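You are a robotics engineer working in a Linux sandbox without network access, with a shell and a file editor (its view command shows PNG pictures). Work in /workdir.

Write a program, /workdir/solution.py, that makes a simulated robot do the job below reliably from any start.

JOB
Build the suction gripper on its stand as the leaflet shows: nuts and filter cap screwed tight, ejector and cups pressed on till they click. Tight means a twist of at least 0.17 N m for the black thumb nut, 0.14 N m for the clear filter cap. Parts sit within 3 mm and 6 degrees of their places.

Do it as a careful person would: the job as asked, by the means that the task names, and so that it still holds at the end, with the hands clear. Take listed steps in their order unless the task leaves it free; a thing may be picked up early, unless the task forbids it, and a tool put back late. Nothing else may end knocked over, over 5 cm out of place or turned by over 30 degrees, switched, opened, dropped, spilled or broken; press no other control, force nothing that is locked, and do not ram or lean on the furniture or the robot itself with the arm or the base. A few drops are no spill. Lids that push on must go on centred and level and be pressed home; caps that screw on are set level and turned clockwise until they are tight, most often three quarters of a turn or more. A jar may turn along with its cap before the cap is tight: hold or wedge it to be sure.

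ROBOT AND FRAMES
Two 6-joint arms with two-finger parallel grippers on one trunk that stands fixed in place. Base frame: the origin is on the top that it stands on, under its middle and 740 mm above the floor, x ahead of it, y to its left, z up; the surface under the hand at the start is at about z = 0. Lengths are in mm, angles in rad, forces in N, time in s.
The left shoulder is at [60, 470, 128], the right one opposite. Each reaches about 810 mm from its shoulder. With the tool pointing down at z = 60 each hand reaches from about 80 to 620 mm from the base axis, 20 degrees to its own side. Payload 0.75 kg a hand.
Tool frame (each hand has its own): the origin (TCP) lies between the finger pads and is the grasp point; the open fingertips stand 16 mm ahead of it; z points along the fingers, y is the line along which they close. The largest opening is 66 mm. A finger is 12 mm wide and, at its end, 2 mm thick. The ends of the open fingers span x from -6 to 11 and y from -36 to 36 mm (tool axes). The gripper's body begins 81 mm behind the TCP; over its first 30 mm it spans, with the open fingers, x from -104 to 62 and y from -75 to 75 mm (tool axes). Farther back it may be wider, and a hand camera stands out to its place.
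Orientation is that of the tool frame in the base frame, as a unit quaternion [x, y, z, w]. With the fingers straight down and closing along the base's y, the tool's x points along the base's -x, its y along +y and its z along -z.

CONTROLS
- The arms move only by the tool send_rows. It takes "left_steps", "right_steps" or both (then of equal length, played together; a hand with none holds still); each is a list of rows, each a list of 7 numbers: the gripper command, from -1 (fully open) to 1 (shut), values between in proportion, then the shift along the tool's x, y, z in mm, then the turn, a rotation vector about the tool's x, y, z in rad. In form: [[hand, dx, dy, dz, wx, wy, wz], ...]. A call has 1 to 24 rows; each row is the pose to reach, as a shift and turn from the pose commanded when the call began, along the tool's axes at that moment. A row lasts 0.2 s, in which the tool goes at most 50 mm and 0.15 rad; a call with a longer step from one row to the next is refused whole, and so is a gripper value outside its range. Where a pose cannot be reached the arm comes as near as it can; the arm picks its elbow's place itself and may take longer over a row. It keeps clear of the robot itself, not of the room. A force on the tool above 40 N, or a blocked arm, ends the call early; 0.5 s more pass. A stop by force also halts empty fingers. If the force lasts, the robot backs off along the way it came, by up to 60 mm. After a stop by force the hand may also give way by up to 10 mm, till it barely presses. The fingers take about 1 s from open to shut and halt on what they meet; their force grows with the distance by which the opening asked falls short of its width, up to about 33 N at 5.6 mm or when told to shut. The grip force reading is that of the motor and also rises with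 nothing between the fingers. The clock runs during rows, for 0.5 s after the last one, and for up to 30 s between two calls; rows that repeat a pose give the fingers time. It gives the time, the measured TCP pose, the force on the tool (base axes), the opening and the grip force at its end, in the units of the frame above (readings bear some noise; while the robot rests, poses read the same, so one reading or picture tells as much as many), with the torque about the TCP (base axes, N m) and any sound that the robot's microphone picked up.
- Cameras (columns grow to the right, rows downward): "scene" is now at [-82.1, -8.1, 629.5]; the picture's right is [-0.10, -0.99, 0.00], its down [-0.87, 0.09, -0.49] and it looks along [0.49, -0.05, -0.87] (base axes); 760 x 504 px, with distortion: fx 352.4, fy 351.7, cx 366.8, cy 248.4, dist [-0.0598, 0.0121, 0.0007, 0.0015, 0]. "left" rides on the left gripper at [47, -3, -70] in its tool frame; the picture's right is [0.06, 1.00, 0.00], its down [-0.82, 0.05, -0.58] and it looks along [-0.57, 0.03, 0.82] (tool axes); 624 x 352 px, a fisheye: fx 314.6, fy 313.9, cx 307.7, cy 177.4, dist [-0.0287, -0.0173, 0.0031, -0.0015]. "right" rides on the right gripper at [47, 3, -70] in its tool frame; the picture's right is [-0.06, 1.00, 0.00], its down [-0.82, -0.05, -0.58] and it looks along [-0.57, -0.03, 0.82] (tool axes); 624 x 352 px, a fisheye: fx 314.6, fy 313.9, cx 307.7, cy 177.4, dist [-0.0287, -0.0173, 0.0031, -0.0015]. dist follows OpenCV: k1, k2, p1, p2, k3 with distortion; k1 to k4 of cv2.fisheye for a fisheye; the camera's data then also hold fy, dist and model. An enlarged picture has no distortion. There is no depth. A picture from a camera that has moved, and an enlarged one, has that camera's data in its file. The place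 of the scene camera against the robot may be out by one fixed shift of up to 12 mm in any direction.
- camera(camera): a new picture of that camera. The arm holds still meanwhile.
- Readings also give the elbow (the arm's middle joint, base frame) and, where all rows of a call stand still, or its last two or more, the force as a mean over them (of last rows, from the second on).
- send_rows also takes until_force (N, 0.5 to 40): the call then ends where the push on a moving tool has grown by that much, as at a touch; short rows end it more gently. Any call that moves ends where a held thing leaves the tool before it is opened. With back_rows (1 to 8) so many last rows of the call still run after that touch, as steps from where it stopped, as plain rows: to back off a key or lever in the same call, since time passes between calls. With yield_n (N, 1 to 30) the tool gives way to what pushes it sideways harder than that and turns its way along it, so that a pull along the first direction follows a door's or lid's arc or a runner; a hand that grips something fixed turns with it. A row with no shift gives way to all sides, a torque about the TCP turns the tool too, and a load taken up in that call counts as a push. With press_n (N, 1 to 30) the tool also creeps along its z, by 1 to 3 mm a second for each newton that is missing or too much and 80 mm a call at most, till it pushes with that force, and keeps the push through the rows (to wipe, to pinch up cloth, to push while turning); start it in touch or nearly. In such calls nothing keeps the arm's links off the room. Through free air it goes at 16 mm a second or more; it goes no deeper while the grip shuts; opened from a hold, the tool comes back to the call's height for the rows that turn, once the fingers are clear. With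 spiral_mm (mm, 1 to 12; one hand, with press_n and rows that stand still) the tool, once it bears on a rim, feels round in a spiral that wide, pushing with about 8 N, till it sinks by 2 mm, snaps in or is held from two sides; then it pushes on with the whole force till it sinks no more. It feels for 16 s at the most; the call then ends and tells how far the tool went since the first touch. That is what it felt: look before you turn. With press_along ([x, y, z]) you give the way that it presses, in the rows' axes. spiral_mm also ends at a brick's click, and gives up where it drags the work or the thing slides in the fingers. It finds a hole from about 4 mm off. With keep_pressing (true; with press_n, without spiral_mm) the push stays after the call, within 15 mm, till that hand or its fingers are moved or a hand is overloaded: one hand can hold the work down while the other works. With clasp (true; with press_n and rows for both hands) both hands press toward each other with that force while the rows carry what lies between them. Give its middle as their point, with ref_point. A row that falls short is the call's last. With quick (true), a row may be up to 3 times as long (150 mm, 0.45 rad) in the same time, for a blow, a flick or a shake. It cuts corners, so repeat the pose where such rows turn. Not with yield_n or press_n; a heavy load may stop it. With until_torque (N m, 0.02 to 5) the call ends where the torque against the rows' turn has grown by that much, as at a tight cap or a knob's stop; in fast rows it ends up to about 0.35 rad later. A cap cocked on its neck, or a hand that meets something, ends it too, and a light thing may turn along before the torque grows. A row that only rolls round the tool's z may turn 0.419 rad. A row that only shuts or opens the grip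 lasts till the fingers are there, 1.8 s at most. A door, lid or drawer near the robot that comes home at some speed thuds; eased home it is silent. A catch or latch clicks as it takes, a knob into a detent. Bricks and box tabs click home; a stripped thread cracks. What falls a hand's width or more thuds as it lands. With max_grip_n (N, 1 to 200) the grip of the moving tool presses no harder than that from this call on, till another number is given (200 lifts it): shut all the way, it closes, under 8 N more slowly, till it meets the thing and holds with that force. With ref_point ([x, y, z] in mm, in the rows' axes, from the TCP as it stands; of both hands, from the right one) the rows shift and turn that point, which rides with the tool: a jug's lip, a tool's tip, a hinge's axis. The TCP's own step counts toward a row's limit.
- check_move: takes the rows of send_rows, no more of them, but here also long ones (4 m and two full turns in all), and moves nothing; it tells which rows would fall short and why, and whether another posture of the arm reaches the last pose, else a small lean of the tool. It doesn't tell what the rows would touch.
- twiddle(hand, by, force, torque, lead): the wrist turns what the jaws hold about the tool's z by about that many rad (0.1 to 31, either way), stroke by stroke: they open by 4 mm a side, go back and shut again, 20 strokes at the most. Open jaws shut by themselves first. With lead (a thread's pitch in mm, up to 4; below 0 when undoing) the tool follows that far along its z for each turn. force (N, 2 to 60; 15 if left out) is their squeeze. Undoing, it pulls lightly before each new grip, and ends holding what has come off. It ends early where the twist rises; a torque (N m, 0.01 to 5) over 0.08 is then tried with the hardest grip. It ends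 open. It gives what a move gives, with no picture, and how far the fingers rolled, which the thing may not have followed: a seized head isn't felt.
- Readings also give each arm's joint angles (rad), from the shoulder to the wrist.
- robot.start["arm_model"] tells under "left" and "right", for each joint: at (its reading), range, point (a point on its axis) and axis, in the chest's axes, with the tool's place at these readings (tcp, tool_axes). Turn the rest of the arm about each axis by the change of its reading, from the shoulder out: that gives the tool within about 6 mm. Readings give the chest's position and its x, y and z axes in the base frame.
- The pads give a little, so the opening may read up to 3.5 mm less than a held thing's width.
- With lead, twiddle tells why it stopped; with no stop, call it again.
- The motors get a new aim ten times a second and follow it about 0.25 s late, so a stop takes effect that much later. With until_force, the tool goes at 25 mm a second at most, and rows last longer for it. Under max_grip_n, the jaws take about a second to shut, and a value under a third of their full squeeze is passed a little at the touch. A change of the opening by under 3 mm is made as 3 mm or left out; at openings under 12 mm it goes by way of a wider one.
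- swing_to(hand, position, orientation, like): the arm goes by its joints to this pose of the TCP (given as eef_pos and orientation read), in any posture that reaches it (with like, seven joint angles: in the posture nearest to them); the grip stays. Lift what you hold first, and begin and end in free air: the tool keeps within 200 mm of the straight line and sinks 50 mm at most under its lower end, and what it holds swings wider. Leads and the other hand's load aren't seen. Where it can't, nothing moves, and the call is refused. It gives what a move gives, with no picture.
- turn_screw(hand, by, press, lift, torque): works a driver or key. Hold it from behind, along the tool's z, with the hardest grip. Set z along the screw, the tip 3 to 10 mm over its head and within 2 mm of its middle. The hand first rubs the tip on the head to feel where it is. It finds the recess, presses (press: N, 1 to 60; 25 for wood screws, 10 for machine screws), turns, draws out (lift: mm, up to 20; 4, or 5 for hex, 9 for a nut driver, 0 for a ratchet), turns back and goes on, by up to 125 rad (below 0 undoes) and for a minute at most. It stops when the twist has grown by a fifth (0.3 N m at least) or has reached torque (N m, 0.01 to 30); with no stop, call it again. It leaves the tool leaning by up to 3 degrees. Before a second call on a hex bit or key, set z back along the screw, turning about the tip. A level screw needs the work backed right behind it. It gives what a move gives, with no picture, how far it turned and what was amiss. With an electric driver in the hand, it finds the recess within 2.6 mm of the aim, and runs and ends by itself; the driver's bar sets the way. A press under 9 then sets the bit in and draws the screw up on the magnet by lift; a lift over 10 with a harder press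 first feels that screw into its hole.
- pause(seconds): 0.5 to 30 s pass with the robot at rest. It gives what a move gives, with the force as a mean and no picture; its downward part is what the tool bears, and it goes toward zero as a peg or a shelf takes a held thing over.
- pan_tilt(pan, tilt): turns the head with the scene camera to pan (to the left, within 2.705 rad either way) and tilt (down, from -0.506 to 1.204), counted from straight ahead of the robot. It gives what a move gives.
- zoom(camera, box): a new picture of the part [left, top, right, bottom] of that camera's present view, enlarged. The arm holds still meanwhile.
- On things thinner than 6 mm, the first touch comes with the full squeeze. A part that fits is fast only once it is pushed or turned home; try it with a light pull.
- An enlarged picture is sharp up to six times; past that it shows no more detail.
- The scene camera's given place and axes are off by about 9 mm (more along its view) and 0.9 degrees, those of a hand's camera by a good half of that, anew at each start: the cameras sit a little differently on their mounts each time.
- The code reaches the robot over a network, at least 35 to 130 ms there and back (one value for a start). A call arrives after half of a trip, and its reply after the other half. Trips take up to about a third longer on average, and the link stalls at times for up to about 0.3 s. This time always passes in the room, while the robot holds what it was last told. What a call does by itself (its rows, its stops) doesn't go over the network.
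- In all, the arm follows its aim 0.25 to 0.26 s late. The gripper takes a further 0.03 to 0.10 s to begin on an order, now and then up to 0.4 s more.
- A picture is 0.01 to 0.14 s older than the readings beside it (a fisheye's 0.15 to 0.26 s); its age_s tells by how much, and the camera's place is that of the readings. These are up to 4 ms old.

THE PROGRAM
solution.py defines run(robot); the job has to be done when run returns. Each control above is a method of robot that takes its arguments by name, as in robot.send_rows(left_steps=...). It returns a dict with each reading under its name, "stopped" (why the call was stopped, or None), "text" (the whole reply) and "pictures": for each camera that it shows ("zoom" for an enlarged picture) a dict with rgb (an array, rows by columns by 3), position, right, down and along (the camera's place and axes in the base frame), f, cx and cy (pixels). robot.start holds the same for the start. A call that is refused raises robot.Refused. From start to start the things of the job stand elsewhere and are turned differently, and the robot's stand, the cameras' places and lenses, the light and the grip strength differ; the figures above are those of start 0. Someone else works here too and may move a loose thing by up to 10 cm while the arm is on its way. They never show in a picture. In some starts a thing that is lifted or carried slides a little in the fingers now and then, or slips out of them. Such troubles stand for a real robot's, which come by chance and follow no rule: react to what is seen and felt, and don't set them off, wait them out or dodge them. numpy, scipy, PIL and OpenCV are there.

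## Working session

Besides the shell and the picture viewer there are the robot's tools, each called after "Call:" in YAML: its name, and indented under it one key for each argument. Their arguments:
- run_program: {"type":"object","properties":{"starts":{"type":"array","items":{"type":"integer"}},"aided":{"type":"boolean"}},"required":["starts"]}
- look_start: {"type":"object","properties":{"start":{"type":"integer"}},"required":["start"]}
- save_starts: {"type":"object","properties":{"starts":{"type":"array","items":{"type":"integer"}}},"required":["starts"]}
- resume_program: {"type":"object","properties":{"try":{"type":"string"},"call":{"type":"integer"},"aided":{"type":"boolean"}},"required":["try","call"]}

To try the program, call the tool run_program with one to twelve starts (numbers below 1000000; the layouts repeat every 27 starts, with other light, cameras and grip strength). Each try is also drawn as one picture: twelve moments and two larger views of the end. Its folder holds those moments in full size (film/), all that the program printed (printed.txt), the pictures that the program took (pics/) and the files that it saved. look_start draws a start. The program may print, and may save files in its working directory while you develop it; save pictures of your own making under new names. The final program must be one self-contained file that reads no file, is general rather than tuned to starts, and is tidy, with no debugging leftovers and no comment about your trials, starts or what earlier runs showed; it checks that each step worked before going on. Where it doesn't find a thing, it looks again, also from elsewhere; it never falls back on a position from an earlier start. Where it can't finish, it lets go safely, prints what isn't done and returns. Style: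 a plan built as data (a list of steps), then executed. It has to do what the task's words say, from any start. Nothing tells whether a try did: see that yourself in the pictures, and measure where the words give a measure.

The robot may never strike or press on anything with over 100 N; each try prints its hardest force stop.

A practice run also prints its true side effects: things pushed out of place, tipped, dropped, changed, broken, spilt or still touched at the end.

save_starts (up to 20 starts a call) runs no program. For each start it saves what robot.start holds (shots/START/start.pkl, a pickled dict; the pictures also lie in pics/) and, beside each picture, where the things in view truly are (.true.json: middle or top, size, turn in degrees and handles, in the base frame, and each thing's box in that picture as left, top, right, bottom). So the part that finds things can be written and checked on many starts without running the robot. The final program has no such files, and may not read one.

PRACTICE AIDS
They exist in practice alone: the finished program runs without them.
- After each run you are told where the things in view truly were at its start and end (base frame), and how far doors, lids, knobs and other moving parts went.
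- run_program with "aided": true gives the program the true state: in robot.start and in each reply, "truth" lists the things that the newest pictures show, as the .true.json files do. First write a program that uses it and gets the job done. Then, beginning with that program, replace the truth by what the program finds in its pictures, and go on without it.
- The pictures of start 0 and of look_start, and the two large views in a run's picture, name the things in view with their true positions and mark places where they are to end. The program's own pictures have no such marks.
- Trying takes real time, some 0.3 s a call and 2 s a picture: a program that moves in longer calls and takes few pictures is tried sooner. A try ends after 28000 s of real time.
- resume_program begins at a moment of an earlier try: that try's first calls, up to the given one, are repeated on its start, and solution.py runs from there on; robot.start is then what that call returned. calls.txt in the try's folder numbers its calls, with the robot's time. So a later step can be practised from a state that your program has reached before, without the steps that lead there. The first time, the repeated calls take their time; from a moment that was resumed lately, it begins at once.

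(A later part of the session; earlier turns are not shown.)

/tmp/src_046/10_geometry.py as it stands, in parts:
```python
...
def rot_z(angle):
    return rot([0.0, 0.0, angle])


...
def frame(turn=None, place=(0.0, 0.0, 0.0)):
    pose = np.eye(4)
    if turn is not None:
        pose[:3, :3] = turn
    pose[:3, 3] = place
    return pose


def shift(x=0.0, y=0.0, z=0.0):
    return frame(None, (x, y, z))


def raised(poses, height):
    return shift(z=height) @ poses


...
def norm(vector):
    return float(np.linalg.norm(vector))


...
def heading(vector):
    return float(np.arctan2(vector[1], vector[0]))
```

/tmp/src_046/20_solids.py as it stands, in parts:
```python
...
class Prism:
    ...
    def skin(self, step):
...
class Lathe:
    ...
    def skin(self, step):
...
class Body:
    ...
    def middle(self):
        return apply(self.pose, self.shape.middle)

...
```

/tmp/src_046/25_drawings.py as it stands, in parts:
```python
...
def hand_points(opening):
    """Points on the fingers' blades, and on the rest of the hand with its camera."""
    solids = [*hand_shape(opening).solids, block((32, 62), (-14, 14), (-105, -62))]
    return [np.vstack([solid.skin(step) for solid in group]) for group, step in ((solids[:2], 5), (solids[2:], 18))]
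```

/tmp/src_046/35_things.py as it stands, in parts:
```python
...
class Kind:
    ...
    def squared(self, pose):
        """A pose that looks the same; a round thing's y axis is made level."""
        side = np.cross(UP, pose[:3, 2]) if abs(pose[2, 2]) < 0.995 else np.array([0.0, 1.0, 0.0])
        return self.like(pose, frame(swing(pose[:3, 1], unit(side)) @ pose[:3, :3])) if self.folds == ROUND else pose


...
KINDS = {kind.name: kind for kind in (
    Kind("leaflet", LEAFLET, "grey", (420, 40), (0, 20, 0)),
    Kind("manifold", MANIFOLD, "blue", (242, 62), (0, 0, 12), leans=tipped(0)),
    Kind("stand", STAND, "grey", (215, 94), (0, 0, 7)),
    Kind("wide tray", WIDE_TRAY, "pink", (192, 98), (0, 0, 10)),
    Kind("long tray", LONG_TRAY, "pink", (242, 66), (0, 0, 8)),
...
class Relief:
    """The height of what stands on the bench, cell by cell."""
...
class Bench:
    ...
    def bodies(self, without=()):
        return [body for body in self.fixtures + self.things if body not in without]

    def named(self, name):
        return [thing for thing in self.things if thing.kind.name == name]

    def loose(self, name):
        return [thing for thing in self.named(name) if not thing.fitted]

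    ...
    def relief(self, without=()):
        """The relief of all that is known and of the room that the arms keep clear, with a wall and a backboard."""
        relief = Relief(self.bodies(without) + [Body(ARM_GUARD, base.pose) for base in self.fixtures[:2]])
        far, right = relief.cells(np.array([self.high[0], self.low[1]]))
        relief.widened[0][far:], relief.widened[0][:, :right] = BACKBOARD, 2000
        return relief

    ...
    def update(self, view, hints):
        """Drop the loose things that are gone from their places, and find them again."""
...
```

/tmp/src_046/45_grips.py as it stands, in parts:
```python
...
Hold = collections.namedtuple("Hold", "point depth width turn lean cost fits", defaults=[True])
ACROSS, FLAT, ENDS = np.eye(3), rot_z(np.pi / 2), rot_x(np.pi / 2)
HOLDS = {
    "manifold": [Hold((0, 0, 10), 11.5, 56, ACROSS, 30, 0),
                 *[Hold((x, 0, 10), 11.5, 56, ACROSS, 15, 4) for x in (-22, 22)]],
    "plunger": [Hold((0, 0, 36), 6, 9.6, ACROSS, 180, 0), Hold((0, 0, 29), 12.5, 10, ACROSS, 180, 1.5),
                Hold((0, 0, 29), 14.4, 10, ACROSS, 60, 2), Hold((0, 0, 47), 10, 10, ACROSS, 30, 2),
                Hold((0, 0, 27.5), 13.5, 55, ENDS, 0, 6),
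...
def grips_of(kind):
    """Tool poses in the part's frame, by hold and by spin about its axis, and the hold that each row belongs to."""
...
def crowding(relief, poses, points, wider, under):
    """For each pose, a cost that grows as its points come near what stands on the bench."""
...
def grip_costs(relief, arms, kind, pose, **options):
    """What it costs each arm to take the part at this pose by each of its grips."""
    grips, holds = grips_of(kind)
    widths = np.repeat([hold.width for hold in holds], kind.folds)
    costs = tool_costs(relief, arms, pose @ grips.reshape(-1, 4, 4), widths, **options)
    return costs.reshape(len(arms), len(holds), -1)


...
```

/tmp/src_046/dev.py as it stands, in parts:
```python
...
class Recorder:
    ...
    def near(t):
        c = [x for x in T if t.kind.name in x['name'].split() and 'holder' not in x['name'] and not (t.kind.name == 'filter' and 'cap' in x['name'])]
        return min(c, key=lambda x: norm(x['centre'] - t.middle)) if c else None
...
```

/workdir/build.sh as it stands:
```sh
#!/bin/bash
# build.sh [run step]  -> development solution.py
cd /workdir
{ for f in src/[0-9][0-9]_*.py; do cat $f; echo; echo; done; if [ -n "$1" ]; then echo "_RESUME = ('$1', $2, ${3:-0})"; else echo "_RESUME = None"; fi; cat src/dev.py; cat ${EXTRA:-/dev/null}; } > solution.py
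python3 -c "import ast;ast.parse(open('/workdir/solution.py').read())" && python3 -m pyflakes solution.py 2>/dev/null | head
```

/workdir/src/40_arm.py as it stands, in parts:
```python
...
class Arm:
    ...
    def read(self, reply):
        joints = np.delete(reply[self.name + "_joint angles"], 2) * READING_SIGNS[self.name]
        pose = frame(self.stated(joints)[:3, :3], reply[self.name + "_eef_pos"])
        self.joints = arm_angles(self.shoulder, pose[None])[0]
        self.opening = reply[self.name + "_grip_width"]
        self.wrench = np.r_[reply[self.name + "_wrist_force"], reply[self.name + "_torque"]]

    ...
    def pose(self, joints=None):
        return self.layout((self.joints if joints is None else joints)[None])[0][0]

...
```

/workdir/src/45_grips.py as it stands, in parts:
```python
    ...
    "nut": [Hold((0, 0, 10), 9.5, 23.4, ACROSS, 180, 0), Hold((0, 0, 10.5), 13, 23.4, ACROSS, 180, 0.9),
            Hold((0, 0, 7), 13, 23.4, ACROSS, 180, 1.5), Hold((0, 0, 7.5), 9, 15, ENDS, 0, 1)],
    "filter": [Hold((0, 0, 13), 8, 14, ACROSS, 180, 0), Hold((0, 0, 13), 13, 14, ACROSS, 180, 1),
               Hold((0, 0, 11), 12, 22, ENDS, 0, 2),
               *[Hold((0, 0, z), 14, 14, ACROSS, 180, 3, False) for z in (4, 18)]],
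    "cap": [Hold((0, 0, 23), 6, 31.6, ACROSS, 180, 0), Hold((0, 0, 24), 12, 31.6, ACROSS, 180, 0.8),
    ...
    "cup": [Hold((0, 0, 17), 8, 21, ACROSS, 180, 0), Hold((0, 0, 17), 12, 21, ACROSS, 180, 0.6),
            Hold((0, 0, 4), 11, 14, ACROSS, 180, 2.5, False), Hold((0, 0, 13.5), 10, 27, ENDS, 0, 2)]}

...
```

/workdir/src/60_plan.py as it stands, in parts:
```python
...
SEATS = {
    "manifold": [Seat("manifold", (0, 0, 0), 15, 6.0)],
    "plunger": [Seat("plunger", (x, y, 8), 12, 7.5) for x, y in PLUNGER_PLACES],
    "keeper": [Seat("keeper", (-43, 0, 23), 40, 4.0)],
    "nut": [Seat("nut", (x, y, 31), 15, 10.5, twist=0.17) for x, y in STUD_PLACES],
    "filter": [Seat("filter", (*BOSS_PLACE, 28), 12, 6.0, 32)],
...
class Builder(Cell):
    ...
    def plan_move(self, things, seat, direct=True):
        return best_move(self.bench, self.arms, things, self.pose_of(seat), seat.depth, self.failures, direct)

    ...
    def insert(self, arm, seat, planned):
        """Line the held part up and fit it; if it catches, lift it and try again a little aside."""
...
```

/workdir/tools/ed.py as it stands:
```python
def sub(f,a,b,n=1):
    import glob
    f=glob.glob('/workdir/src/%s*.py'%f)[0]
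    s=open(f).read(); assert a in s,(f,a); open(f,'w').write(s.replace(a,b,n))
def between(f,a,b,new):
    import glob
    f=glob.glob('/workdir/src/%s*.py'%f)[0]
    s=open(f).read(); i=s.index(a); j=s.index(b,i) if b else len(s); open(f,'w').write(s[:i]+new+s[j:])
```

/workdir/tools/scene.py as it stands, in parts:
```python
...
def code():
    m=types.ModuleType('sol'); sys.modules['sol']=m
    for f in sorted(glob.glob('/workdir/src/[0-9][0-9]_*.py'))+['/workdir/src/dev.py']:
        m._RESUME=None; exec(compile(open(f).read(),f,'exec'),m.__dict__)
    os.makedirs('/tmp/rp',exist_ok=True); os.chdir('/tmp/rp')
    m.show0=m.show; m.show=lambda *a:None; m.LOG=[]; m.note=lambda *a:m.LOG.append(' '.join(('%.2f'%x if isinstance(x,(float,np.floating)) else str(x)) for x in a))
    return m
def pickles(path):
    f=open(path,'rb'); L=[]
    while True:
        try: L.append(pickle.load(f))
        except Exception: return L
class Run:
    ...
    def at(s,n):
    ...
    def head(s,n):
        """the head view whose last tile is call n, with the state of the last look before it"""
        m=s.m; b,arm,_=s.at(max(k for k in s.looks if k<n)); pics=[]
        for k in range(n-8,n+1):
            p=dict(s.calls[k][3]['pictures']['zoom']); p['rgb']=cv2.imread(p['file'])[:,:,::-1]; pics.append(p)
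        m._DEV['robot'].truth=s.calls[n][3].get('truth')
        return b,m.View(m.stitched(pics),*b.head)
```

View /tmp/a.png

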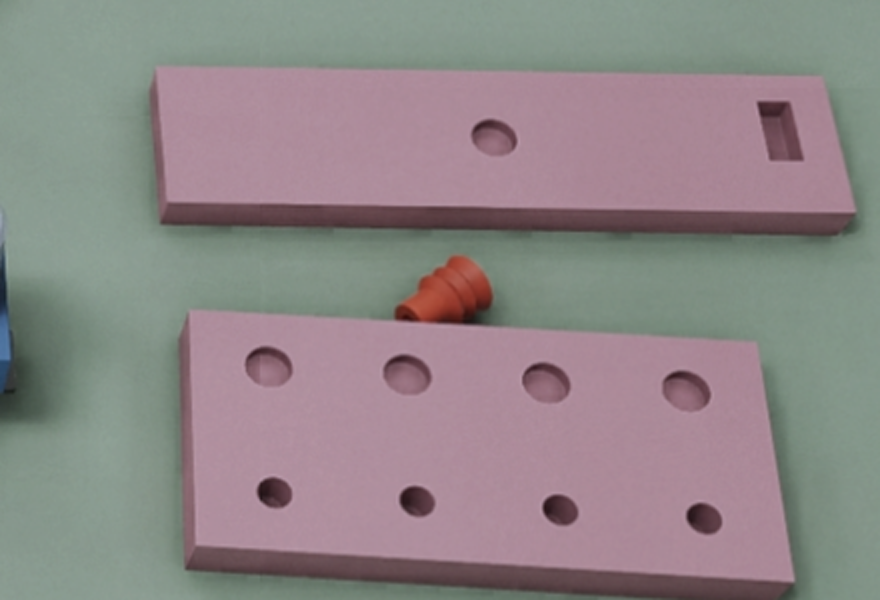

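```bash
cd /workdir && cat > /tmp/mc4.py <<'E'
# parts close beside the trays: which share can be taken?   mc4.py KIND "code" N runs...
import sys,re,time,collections; sys.path.insert(0,'/workdir/tools')
from scene import *
m=code(); name=sys.argv[1]; exec(sys.argv[2]); N=int(sys.argv[3]); rng=np.random.default_rng(1); res=[]; used=collections.Counter()
STEP={'plunger':6,'nut':9,'filter':12,'cap':13,'ejector':15,'cup':19}; step=STEP[name]
for run in sys.argv[4:]:
    R=Run(m,run); S=pickles(f'/workdir/runs/{run}/states.pkl')
    st=[s for s in S if s['step']==step]
    n=max(k for k in R.looks if k<=st[0]['call']); b,arm,view=R.at(n); B=b.bench; arm.part=None
    for a in b.arms: a.fix=np.eye(4)
    kind=m.KINDS[name]; man=B.named('manifold')[0]
    t=[t for t in B.loose(name) if m.norm(t.middle[:2]-man.middle[:2])>60 or t.middle[2]<45][-1]
    B.things=[x for x in B.things if x is t or x.fitted or not x.kind.small]
    rel=B.relief([t]); bare=m.Relief(B.bodies([t])); trays=B.named('wide tray')+B.named('long tray'); near=m.Relief(trays)
    for k in range(N):
        while True:
            p=trays[rng.integers(len(trays))].middle[:2]+rng.uniform(-1,1,2)*[90,150]
            rests=kind.rests+kind.odd
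            lying=[r for r in rests if abs(r[2,2])<0.2]; up=[r for r in rests if abs(r[2,2])>0.99]
            rests=up if rng.uniform()<0.3 else lying
            t.pose=m.shift(*p)@m.frame(m.rot_z(rng.uniform(0,6.3)))@rests[rng.integers(len(rests))]
            if bare.at(t.skin).max()<1 and near.at(t.skin,10).max()>5: break
        grips,holds=m.grips_of(kind); t.pose=kind.squared(t.pose)
        picks=m.grip_costs(rel,b.arms,kind,t.pose)+np.array([h.cost for h in holds])[:,None]
        gapmm=min(g for g in (2,4,6,8,10) if near.at(t.skin,g).max()>5)
        res.append((picks.min(),gapmm,abs(t.pose[2,2])>0.9))
        if np.isfinite(picks.min()): used[holds[np.unravel_index(picks.argmin(),picks.shape)[1]][:2]]+=1
res=np.array(res); print(name,'inf %.2f'%np.isinf(res[:,0]).mean(),'by gap',[(g,round(np.isinf(res[res[:,1]==g,0]).mean(),2)) for g in (2,4,6,8,10)],'upright %.2f'%np.isinf(res[res[:,2]>0,0]).mean(),len(res),dict(used))
E
for k in cup nut filter plunger cap ejector; do python3 /tmp/mc4.py $k pass 30 046_start20 046_start14 046_start23 2>&1 | sed 's/np.float64//g' | tail -1; done
```

```text
ValueError: min() iterable argument is empty
nut inf 0.02 by gap [(2, (0.0)), (4, (0.0)), (6, (0.05)), (8, (0.0)), (10, (0.04))] upright 0.04 90 {((0, 0, 7), 13): 21, ((0, 0, 10), 9.5): 21, ((0, 0, 7.5), 9): 33, ((0, 0, 10.5), 13): 13}
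filter inf 0.01 by gap [(2, (0.06)), (4, (0.0)), (6, (0.0)), (8, (0.0)), (10, (0.0))] upright 0.00 90 {((0, 0, 4), 14): 11, ((0, 0, 13), 8): 17, ((0, 0, 13), 13): 38, ((0, 0, 11), 12): 12, ((0, 0, 18), 14): 11}
plunger inf 0.01 by gap [(2, (0.05)), (4, (0.0)), (6, (0.0)), (8, (0.0)), (10, (0.0))] upright 0.03 90 {((0, 0, 36), 6): 32, ((0, 0, 29), 12.5): 36, ((0, 0, 33), 14): 1, ((0, 0, 6), 14): 14, ((0, 0, 43), 14): 6}
cap inf 0.00 by gap [(2, (0.0)), (4, (0.0)), (6, (0.0)), (8, (0.0)), (10, (0.0))] upright 0.00 90 {((0, 0, 23), 6): 62, ((0, 0, 18), 6): 18, ((0, 0, 24), 12): 10}
ejector inf 0.00 by gap [(2, (0.0)), (4, (0.0)), (6, (0.0)), (8, (0.0)), (10, (0.0))] upright 0.00 90 {((0, 0, 28), 10): 30, ((0, 0, 24), 12): 20, ((0, 7, 28), 11): 22, ((0, 0, 24), 8): 18}
```

```bash
cd /workdir && sed -i 's/for g in (2,4,6,8,10) if near.at(t.skin,g).max()>5)/for g in (2,4,6,8,10) if g==10 or near.at(t.skin,g).max()>5)/' /tmp/mc4.py
H='m.HOLDS["cup"]+=[m.Hold((0,0,z),d,w,T,l,3,False) for z,d,w,T,l in'
for x in pass "$H [(23,13,21.5,m.ACROSS,180)]]" "$H [(23,14,21.5,m.ACROSS,180),(4,14,14,m.ACROSS,180),(17,14,21,m.ACROSS,180)]]" "$H [(23,14,21.5,m.ACROSS,180),(4,14,14,m.ACROSS,180),(17,14,21,m.ACROSS,180),(13.5,14,27,m.ENDS,0)]]" "$H [(23,14,21.5,m.ACROSS,180),(4,14,14,m.ACROSS,180),(17,14,21,m.ACROSS,180),(13.5,14,27,m.ENDS,0),(13.5,17,27,m.ENDS,0)]]"; do python3 /tmp/mc4.py cup "$x" 40 046_start20 046_start14 046_start23 2>&1 | sed 's/np.float64//g' | tail -1; done
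```

```text
cup inf 0.00 by gap [(2, (0.0)), (4, (0.0)), (6, (0.0)), (8, (0.0)), (10, (0.0))] upright 0.00 120 {((0, 0, 17), 8): 60, ((0, 0, 13.5), 10): 28, ((0, 0, 17), 12): 22, ((0, 0, 4), 11): 10}
cup inf 0.00 by gap [(2, (0.0)), (4, (0.0)), (6, (0.0)), (8, (0.0)), (10, (0.0))] upright 0.00 120 {((0, 0, 17), 8): 60, ((0, 0, 13.5), 10): 28, ((0, 0, 17), 12): 18, ((0, 0, 4), 11): 10, ((0, 0, 23), 13): 4}
cup inf 0.00 by gap [(2, (0.0)), (4, (0.0)), (6, (0.0)), (8, (0.0)), (10, (0.0))] upright 0.00 120 {((0, 0, 17), 8): 60, ((0, 0, 13.5), 10): 26, ((0, 0, 17), 12): 18, ((0, 0, 4), 14): 3, ((0, 0, 4), 11): 8, ((0, 0, 23), 14): 4, ((0, 0, 17), 14): 1}
cup inf 0.00 by gap [(2, (0.0)), (4, (0.0)), (6, (0.0)), (8, (0.0)), (10, (0.0))] upright 0.00 120 {((0, 0, 17), 8): 60, ((0, 0, 13.5), 10): 20, ((0, 0, 17), 12): 18, ((0, 0, 13.5), 14): 7, ((0, 0, 4), 14): 3, ((0, 0, 4), 11): 8, ((0, 0, 23), 14): 4}
cup inf 0.00 by gap [(2, (0.0)), (4, (0.0)), (6, (0.0)), (8, (0.0)), (10, (0.0))] upright 0.00 120 {((0, 0, 17), 8): 60, ((0, 0, 13.5), 10): 20, ((0, 0, 17), 12): 18, ((0, 0, 13.5), 17): 7, ((0, 0, 4), 14): 3, ((0, 0, 4), 11): 8, ((0, 0, 23), 14): 3, ((0, 0, 13.5), 14): 1}
```

```bash
cd /workdir && cat > /tmp/t22.py <<'E'
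import sys; sys.path.insert(0,'/workdir/tools')
from scene import *
m=code(); exec(sys.argv[1])
R=Run(m,'046_start20'); b,view=R.head(863); B=b.bench
for a in b.arms: a.part=None; a.fix=np.eye(4)
for t in B.loose('cup'): t.lost=True
B.update(view,())
b.seated={m.SEATS['manifold'][0]:B.named('manifold')[0]}
print([(t.kind.name,t.pose[:3,3].round(1),np.degrees(m.heading(t.pose[:3,0])).round(1)) for t in B.things if 'tray' in t.kind.name])
print([(t['name'],t['centre'],t['yaw']) for t in R.start['truth'] if 'holder' in t['name']])
for t in B.loose('cup'):
    kind=t.kind; rel=B.relief([t]); t.pose=m.raised(kind.squared(t.pose),max(-t.skin[:,2].min(),0))
    print(t.middle.round(1),t.pose[:3,2].round(2),t.score, [g for g in (0,2,4,6,8) if rel.at(t.skin,g).max()>5])
    grips,holds=m.grips_of(kind); picks=m.grip_costs(rel,b.arms,kind,t.pose)
    for h in m.HOLDS['cup']:
        k=[i for i,x in enumerate(holds) if x is h]
        tools=(t.pose@grips[k]).reshape(-1,4,4); tilt=np.degrees(np.arccos(-tools[:,2,2].clip(-1,1))); ok=(tilt<62)&(np.abs(tools[:,2,1])<22*m.DEGREE)
        blades,body=m.hand_points(round(h.width+5))
        cb=m.crowding(rel,tools[ok],blades,0,1.5); cB=m.crowding(rel,tools[ok],body,6,6)
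        print('  ',h.point,h.depth,picks[:,k].min((1,2)),'n',ok.sum(),'blades',np.isfinite(cb).sum(),'body',np.isfinite(cB).sum(),'both',np.isfinite(cb+cB).sum())
    mv=b.plan_move([t],m.SEATS['cup'][3]); print('  ',mv.cost,mv.hold[:2])
E
python3 /tmp/t22.py 'm.HOLDS["cup"]+=[m.Hold((0,0,z),d,w,T,l,3,False) for z,d,w,T,l in [(23,14,21.5,m.ACROSS,180),(4,14,14,m.ACROSS,180),(17,14,21,m.ACROSS,180),(13.5,14,27,m.ENDS,0),(13.5,17,27,m.ENDS,0)]]' | sed 's/np.float64//g'; grep -n "cup" runs/046_start20/log.txt | grep -E "survey|plan|TROUBLE" | cut -c1-100 | head -20
```

```text
[('wide tray', array([ 254.5, -248.8,    0. ]), (-93.5)), ('long tray', array([ 380.3, -273.8,   -0.1]), (-90.7))]
[]
[ 312.9 -244.5   10.5] [ 0.6 -0.8  0. ] 0.5487588942050934 [0, 2, 4, 6, 8]
   (0, 0, 17) 8 [inf inf] n 96 blades 0 body 55 both 0
   (0, 0, 17) 12 [inf inf] n 96 blades 0 body 64 both 0
   (0, 0, 4) 11 [inf inf] n 96 blades 0 body 59 both 0
   (0, 0, 13.5) 10 [inf inf] n 18 blades 0 body 11 both 0
   (0, 0, 23) 14 [inf 4.8] n 96 blades 26 body 66 both 20
   (0, 0, 4) 14 [inf inf] n 96 blades 0 body 63 both 0
   (0, 0, 17) 14 [inf inf] n 96 blades 0 body 66 both 0
   (0, 0, 13.5) 14 [inf inf] n 18 blades 0 body 12 both 0
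   (0, 0, 13.5) 17 [inf inf] n 18 blades 0 body 14 both 0
   13.16075729894301 ((0, 0, 23), 14)
4:[12 6s c13] survey [('leaflet', 0.83, [540.0, 128.0, 132.0]), ('manifold', 0.87, [203.0, 292.0, 23
314:[278 488s c46] survey [('leaflet', 0.83, [540.0, 128.0, 132.0]), ('wide tray', 0.98, [254.0, -24
697:[650 1142s c74]  plan right cup 3.63 [ 286. -404.   10.] final w 21 tilts [35, 52]
736:[685 1204s c79]  plan right cup 5.70 [ 164. -288.   10.] final w 21 tilts [28, 60]
778:[720 1267s c83]  plan right cup 9.13 [ 204. -424.   10.] [160.  70.  10.] w 27 tilts [30, 2]
795:[741 1303s c85]  plan left cup 2.64 [151.  79.  10.] final w 21 tilts [42, 45]
855:[790 1386s c90]  plan left cup inf [ 313. -245.   10.] final w 21 tilts [92, 180]
856:[790 1386s c90] TROUBLE there is no way to get hold of the cup 
858:[800 1392s c91] survey [('leaflet', 0.83, [540.0, 128.0, 132.0]), ('wide tray', 0.98, [254.0, -2
860:[800 1392s c93]  plan left cup inf [ 313. -245.   10.] final w 21 tilts [92, 180]
861:[800 1392s c93] TROUBLE there is no way to get hold of the cup 
862:[809 1392s c94] survey [('leaflet', 0.83, [540.0, 128.0, 132.0]), ('wide tray', 0.98, [254.0, -2
864:[809 1392s c96]  plan left cup inf [ 313. -245.   10.] final w 21 tilts [92, 180]
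865:[809 1392s c96] TROUBLE there is no way to get hold of the cup 
866:[818 1392s c97] survey [('leaflet', 0.83, [540.0, 128.0, 132.0]), ('wide tray', 0.98, [254.0, -2
868:[818 1392s c99]  plan left cup inf [ 313. -245.   10.] final w 21 tilts [92, 180]
869:[818 1392s c99] TROUBLE there is no way to get hold of the cup 
870:[827 1392s c99] survey [('leaflet', 0.83, [540.0, 128.0, 132.0]), ('wide tray', 0.98, [254.0, -2
872:[827 1392s c101]  plan left cup inf [ 313. -245.   10.] final w 21 tilts [92, 180]
873:[827 1392s c101] TROUBLE there is no way to get hold of the cup 
```

```bash
cd /workdir && python3 - <<'P'
s=open('/tmp/mc4.py').read()
s=s.replace("near.at(t.skin,10).max()>5: break","near.at(t.skin,2).max()>5: break\n        t.pose=m.shift(*rng.normal(0,1.3,2))@t.pose")
s=s.replace("(2,4,6,8,10) if g==10","(0,2,4) if g==4").replace("(2,4,6,8,10)]","(0,2,4)]")
open('/tmp/mc5.py','w').write(s)
P
H='m.HOLDS["cup"]+=[m.Hold((0,0,z),d,w,T,l,3,False) for z,d,w,T,l in'
( for x in pass "$H [(23,14,21.5,m.ACROSS,180)]]" "$H [(23,14,21.5,m.ACROSS,180),(4,14,14,m.ACROSS,180),(13.5,15,27,m.ENDS,0)]]" "$H [(25,14,21.5,m.ACROSS,180),(3,14,14,m.ACROSS,180),(13.5,15,27,m.ENDS,0)]]" ; do python3 /tmp/mc5.py cup "$x" 50 046_start20 046_start14 046_start23 2>&1 | sed 's/np.float64//g' | tail -1; done ) > /tmp/o1 &
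for k in nut filter plunger cap ejector; do python3 /tmp/mc5.py $k pass 40 046_start20 046_start14 046_start23 2>&1 | sed 's/np.float64//g' | tail -1; done; wait; cat /tmp/o1
```

```text
nut inf 0.07 by gap [(0, (0.09)), (2, (0.07)), (4, (0.04))] upright 0.02 120 {((0, 0, 7), 13): 46, ((0, 0, 7.5), 9): 33, ((0, 0, 10.5), 13): 10, ((0, 0, 10), 9.5): 23}
filter inf 0.07 by gap [(0, (0.12)), (2, (0.05)), (4, (0.08))] upright 0.06 120 {((0, 0, 4), 14): 24, ((0, 0, 11), 12): 16, ((0, 0, 18), 14): 28, ((0, 0, 13), 13): 33, ((0, 0, 13), 8): 10}
plunger inf 0.07 by gap [(0, (0.1)), (2, (0.05)), (4, (0.06))] upright 0.00 120 {((0, 0, 36), 6): 32, ((0, 0, 6), 14): 16, ((0, 0, 29), 12.5): 49, ((0, 0, 43), 14): 10, ((0, 0, 33), 14): 3, ((0, 0, 22), 14): 2}
cap inf 0.00 by gap [(0, (0.0)), (2, (0.0)), (4, (0.0))] upright 0.00 120 {((0, 0, 18), 6): 15, ((0, 0, 23), 6): 84, ((0, 0, 24), 12): 21}
ejector inf 0.06 by gap [(0, (0.13)), (2, (0.02)), (4, (0.07))] upright 0.03 120 {((0, 0, 28), 10): 50, ((0, 0, 24), 12): 17, ((0, 7, 28), 11): 24, ((0, 0, 24), 8): 22}
cup inf 0.07 by gap [(0, (0.12)), (2, (0.07)), (4, (0.03))] upright 0.00 150 {((0, 0, 17), 8): 55, ((0, 0, 4), 11): 24, ((0, 0, 13.5), 10): 22, ((0, 0, 17), 12): 38}
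cup inf 0.03 by gap [(0, (0.0)), (2, (0.04)), (4, (0.03))] upright 0.00 150 {((0, 0, 17), 8): 55, ((0, 0, 4), 11): 24, ((0, 0, 13.5), 10): 21, ((0, 0, 17), 12): 32, ((0, 0, 23), 14): 14}
cup inf 0.00 by gap [(0, (0.0)), (2, (0.0)), (4, (0.0))] upright 0.00 150 {((0, 0, 17), 8): 55, ((0, 0, 4), 11): 19, ((0, 0, 13.5), 10): 15, ((0, 0, 17), 12): 31, ((0, 0, 23), 14): 12, ((0, 0, 13.5), 15): 13, ((0, 0, 4), 14): 5}
cup inf 0.00 by gap [(0, (0.0)), (2, (0.0)), (4, (0.0))] upright 0.00 150 {((0, 0, 17), 8): 55, ((0, 0, 4), 11): 16, ((0, 0, 13.5), 10): 15, ((0, 0, 17), 12): 31, ((0, 0, 25), 14): 14, ((0, 0, 13.5), 15): 11, ((0, 0, 3), 14): 8}
```

```bash
cd /workdir && h() { echo "m.HOLDS['$1']+=[m.Hold(p,d,w,T,l,3,False) for p,d,w,T,l in $2]"; }
( python3 /tmp/mc5.py nut "$(h nut '[((0,0,7.5),15,15,m.ENDS,0)]')" 40 046_start20 046_start14 046_start23;  python3 /tmp/mc5.py nut "$(h nut '[((0,0,7.5),15,15,m.ENDS,0),((0,0,10),15,23.4,m.ACROSS,180)]')" 40 046_start20 046_start14 046_start23; python3 /tmp/mc5.py ejector "$(h ejector '[((0,0,28),15,18,m.FLAT,180),((0,0,24),15,40,m.ACROSS,180)]')" 40 046_start20 046_start14 046_start23 ) 2>&1 | sed 's/np.float64//g' > /tmp/o1 &
( python3 /tmp/mc5.py filter "$(h filter '[((0,0,11),15,22,m.ENDS,0)]')" 40 046_start20 046_start14 046_start23;  python3 /tmp/mc5.py plunger "$(h plunger '[((0,0,27.5),15,55,m.ENDS,0)]')" 40 046_start20 046_start14 046_start23;  python3 /tmp/mc5.py ejector "$(h ejector '[((0,0,16),12,40,m.ACROSS,180),((0,0,32),12,40,m.ACROSS,180)]')" 40 046_start20 046_start14 046_start23) 2>&1 | sed 's/np.float64//g'; wait; cat /tmp/o1
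```

```text
filter inf 0.05 by gap [(0, (0.09)), (2, (0.02)), (4, (0.08))] upright 0.06 120 {((0, 0, 4), 14): 22, ((0, 0, 11), 12): 8, ((0, 0, 11), 15): 13, ((0, 0, 18), 14): 28, ((0, 0, 13), 13): 33, ((0, 0, 13), 8): 10}
plunger inf 0.04 by gap [(0, (0.07)), (2, (0.04)), (4, (0.03))] upright 0.00 120 {((0, 0, 36), 6): 32, ((0, 0, 6), 14): 16, ((0, 0, 29), 12.5): 49, ((0, 0, 43), 14): 9, ((0, 0, 27.5), 15): 5, ((0, 0, 22), 14): 2, ((0, 0, 33), 14): 2}
ejector inf 0.05 by gap [(0, (0.1)), (2, (0.02)), (4, (0.07))] upright 0.03 120 {((0, 0, 28), 10): 50, ((0, 0, 24), 12): 16, ((0, 7, 28), 11): 23, ((0, 0, 24), 8): 22, ((0, 0, 32), 12): 2, ((0, 0, 16), 12): 1}
nut inf 0.03 by gap [(0, (0.04)), (2, (0.03)), (4, (0.04))] upright 0.02 120 {((0, 0, 7), 13): 45, ((0, 0, 7.5), 9): 19, ((0, 0, 10.5), 13): 9, ((0, 0, 7.5), 15): 20, ((0, 0, 10), 9.5): 23}
nut inf 0.03 by gap [(0, (0.04)), (2, (0.03)), (4, (0.04))] upright 0.02 120 {((0, 0, 7), 13): 45, ((0, 0, 7.5), 9): 19, ((0, 0, 10.5), 13): 8, ((0, 0, 7.5), 15): 19, ((0, 0, 10), 9.5): 23, ((0, 0, 10), 15): 2}
ejector inf 0.04 by gap [(0, (0.1)), (2, (0.0)), (4, (0.07))] upright 0.03 120 {((0, 0, 28), 10): 48, ((0, 0, 24), 12): 17, ((0, 7, 28), 11): 22, ((0, 0, 28), 15): 6, ((0, 0, 24), 8): 22}
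```

```bash
cd /workdir && cat > /tmp/e.py <<'E'
exec(open('/workdir/tools/ed.py').read())
sub('45','''            Hold((0, 0, 4), 11, 14, ACROSS, 180, 2.5, False), Hold((0, 0, 13.5), 10, 27, ENDS, 0, 2)]}''',
'''            Hold((0, 0, 13.5), 10, 27, ENDS, 0, 2), Hold((0, 0, 13.5), 15, 27, ENDS, 0, 4, False),
            Hold((0, 0, 4), 11, 14, ACROSS, 180, 2.5, False), Hold((0, 0, 4), 14, 14, ACROSS, 180, 4, False),
            Hold((0, 0, 23), 14, 21.5, ACROSS, 180, 4, False)]}''')
sub('45','''Hold((0, 0, 7.5), 9, 15, ENDS, 0, 1)],''','''Hold((0, 0, 7.5), 9, 15, ENDS, 0, 1),
            Hold((0, 0, 7.5), 15, 15, ENDS, 0, 4, False)],''')
sub('45','''               Hold((0, 0, 11), 12, 22, ENDS, 0, 2),
''','''               Hold((0, 0, 11), 12, 22, ENDS, 0, 2), Hold((0, 0, 11), 15, 22, ENDS, 0, 4, False),
''')
E
python3 /tmp/e.py; python3 /tmp/t22.py pass | tail -3; ./build.sh
```

```text
   (0, 0, 4) 14 [inf inf] n 96 blades 0 body 63 both 0
   (0, 0, 23) 14 [inf 4.8] n 96 blades 26 body 66 both 20
   14.16075729894301 ((0, 0, 23), 14)
```

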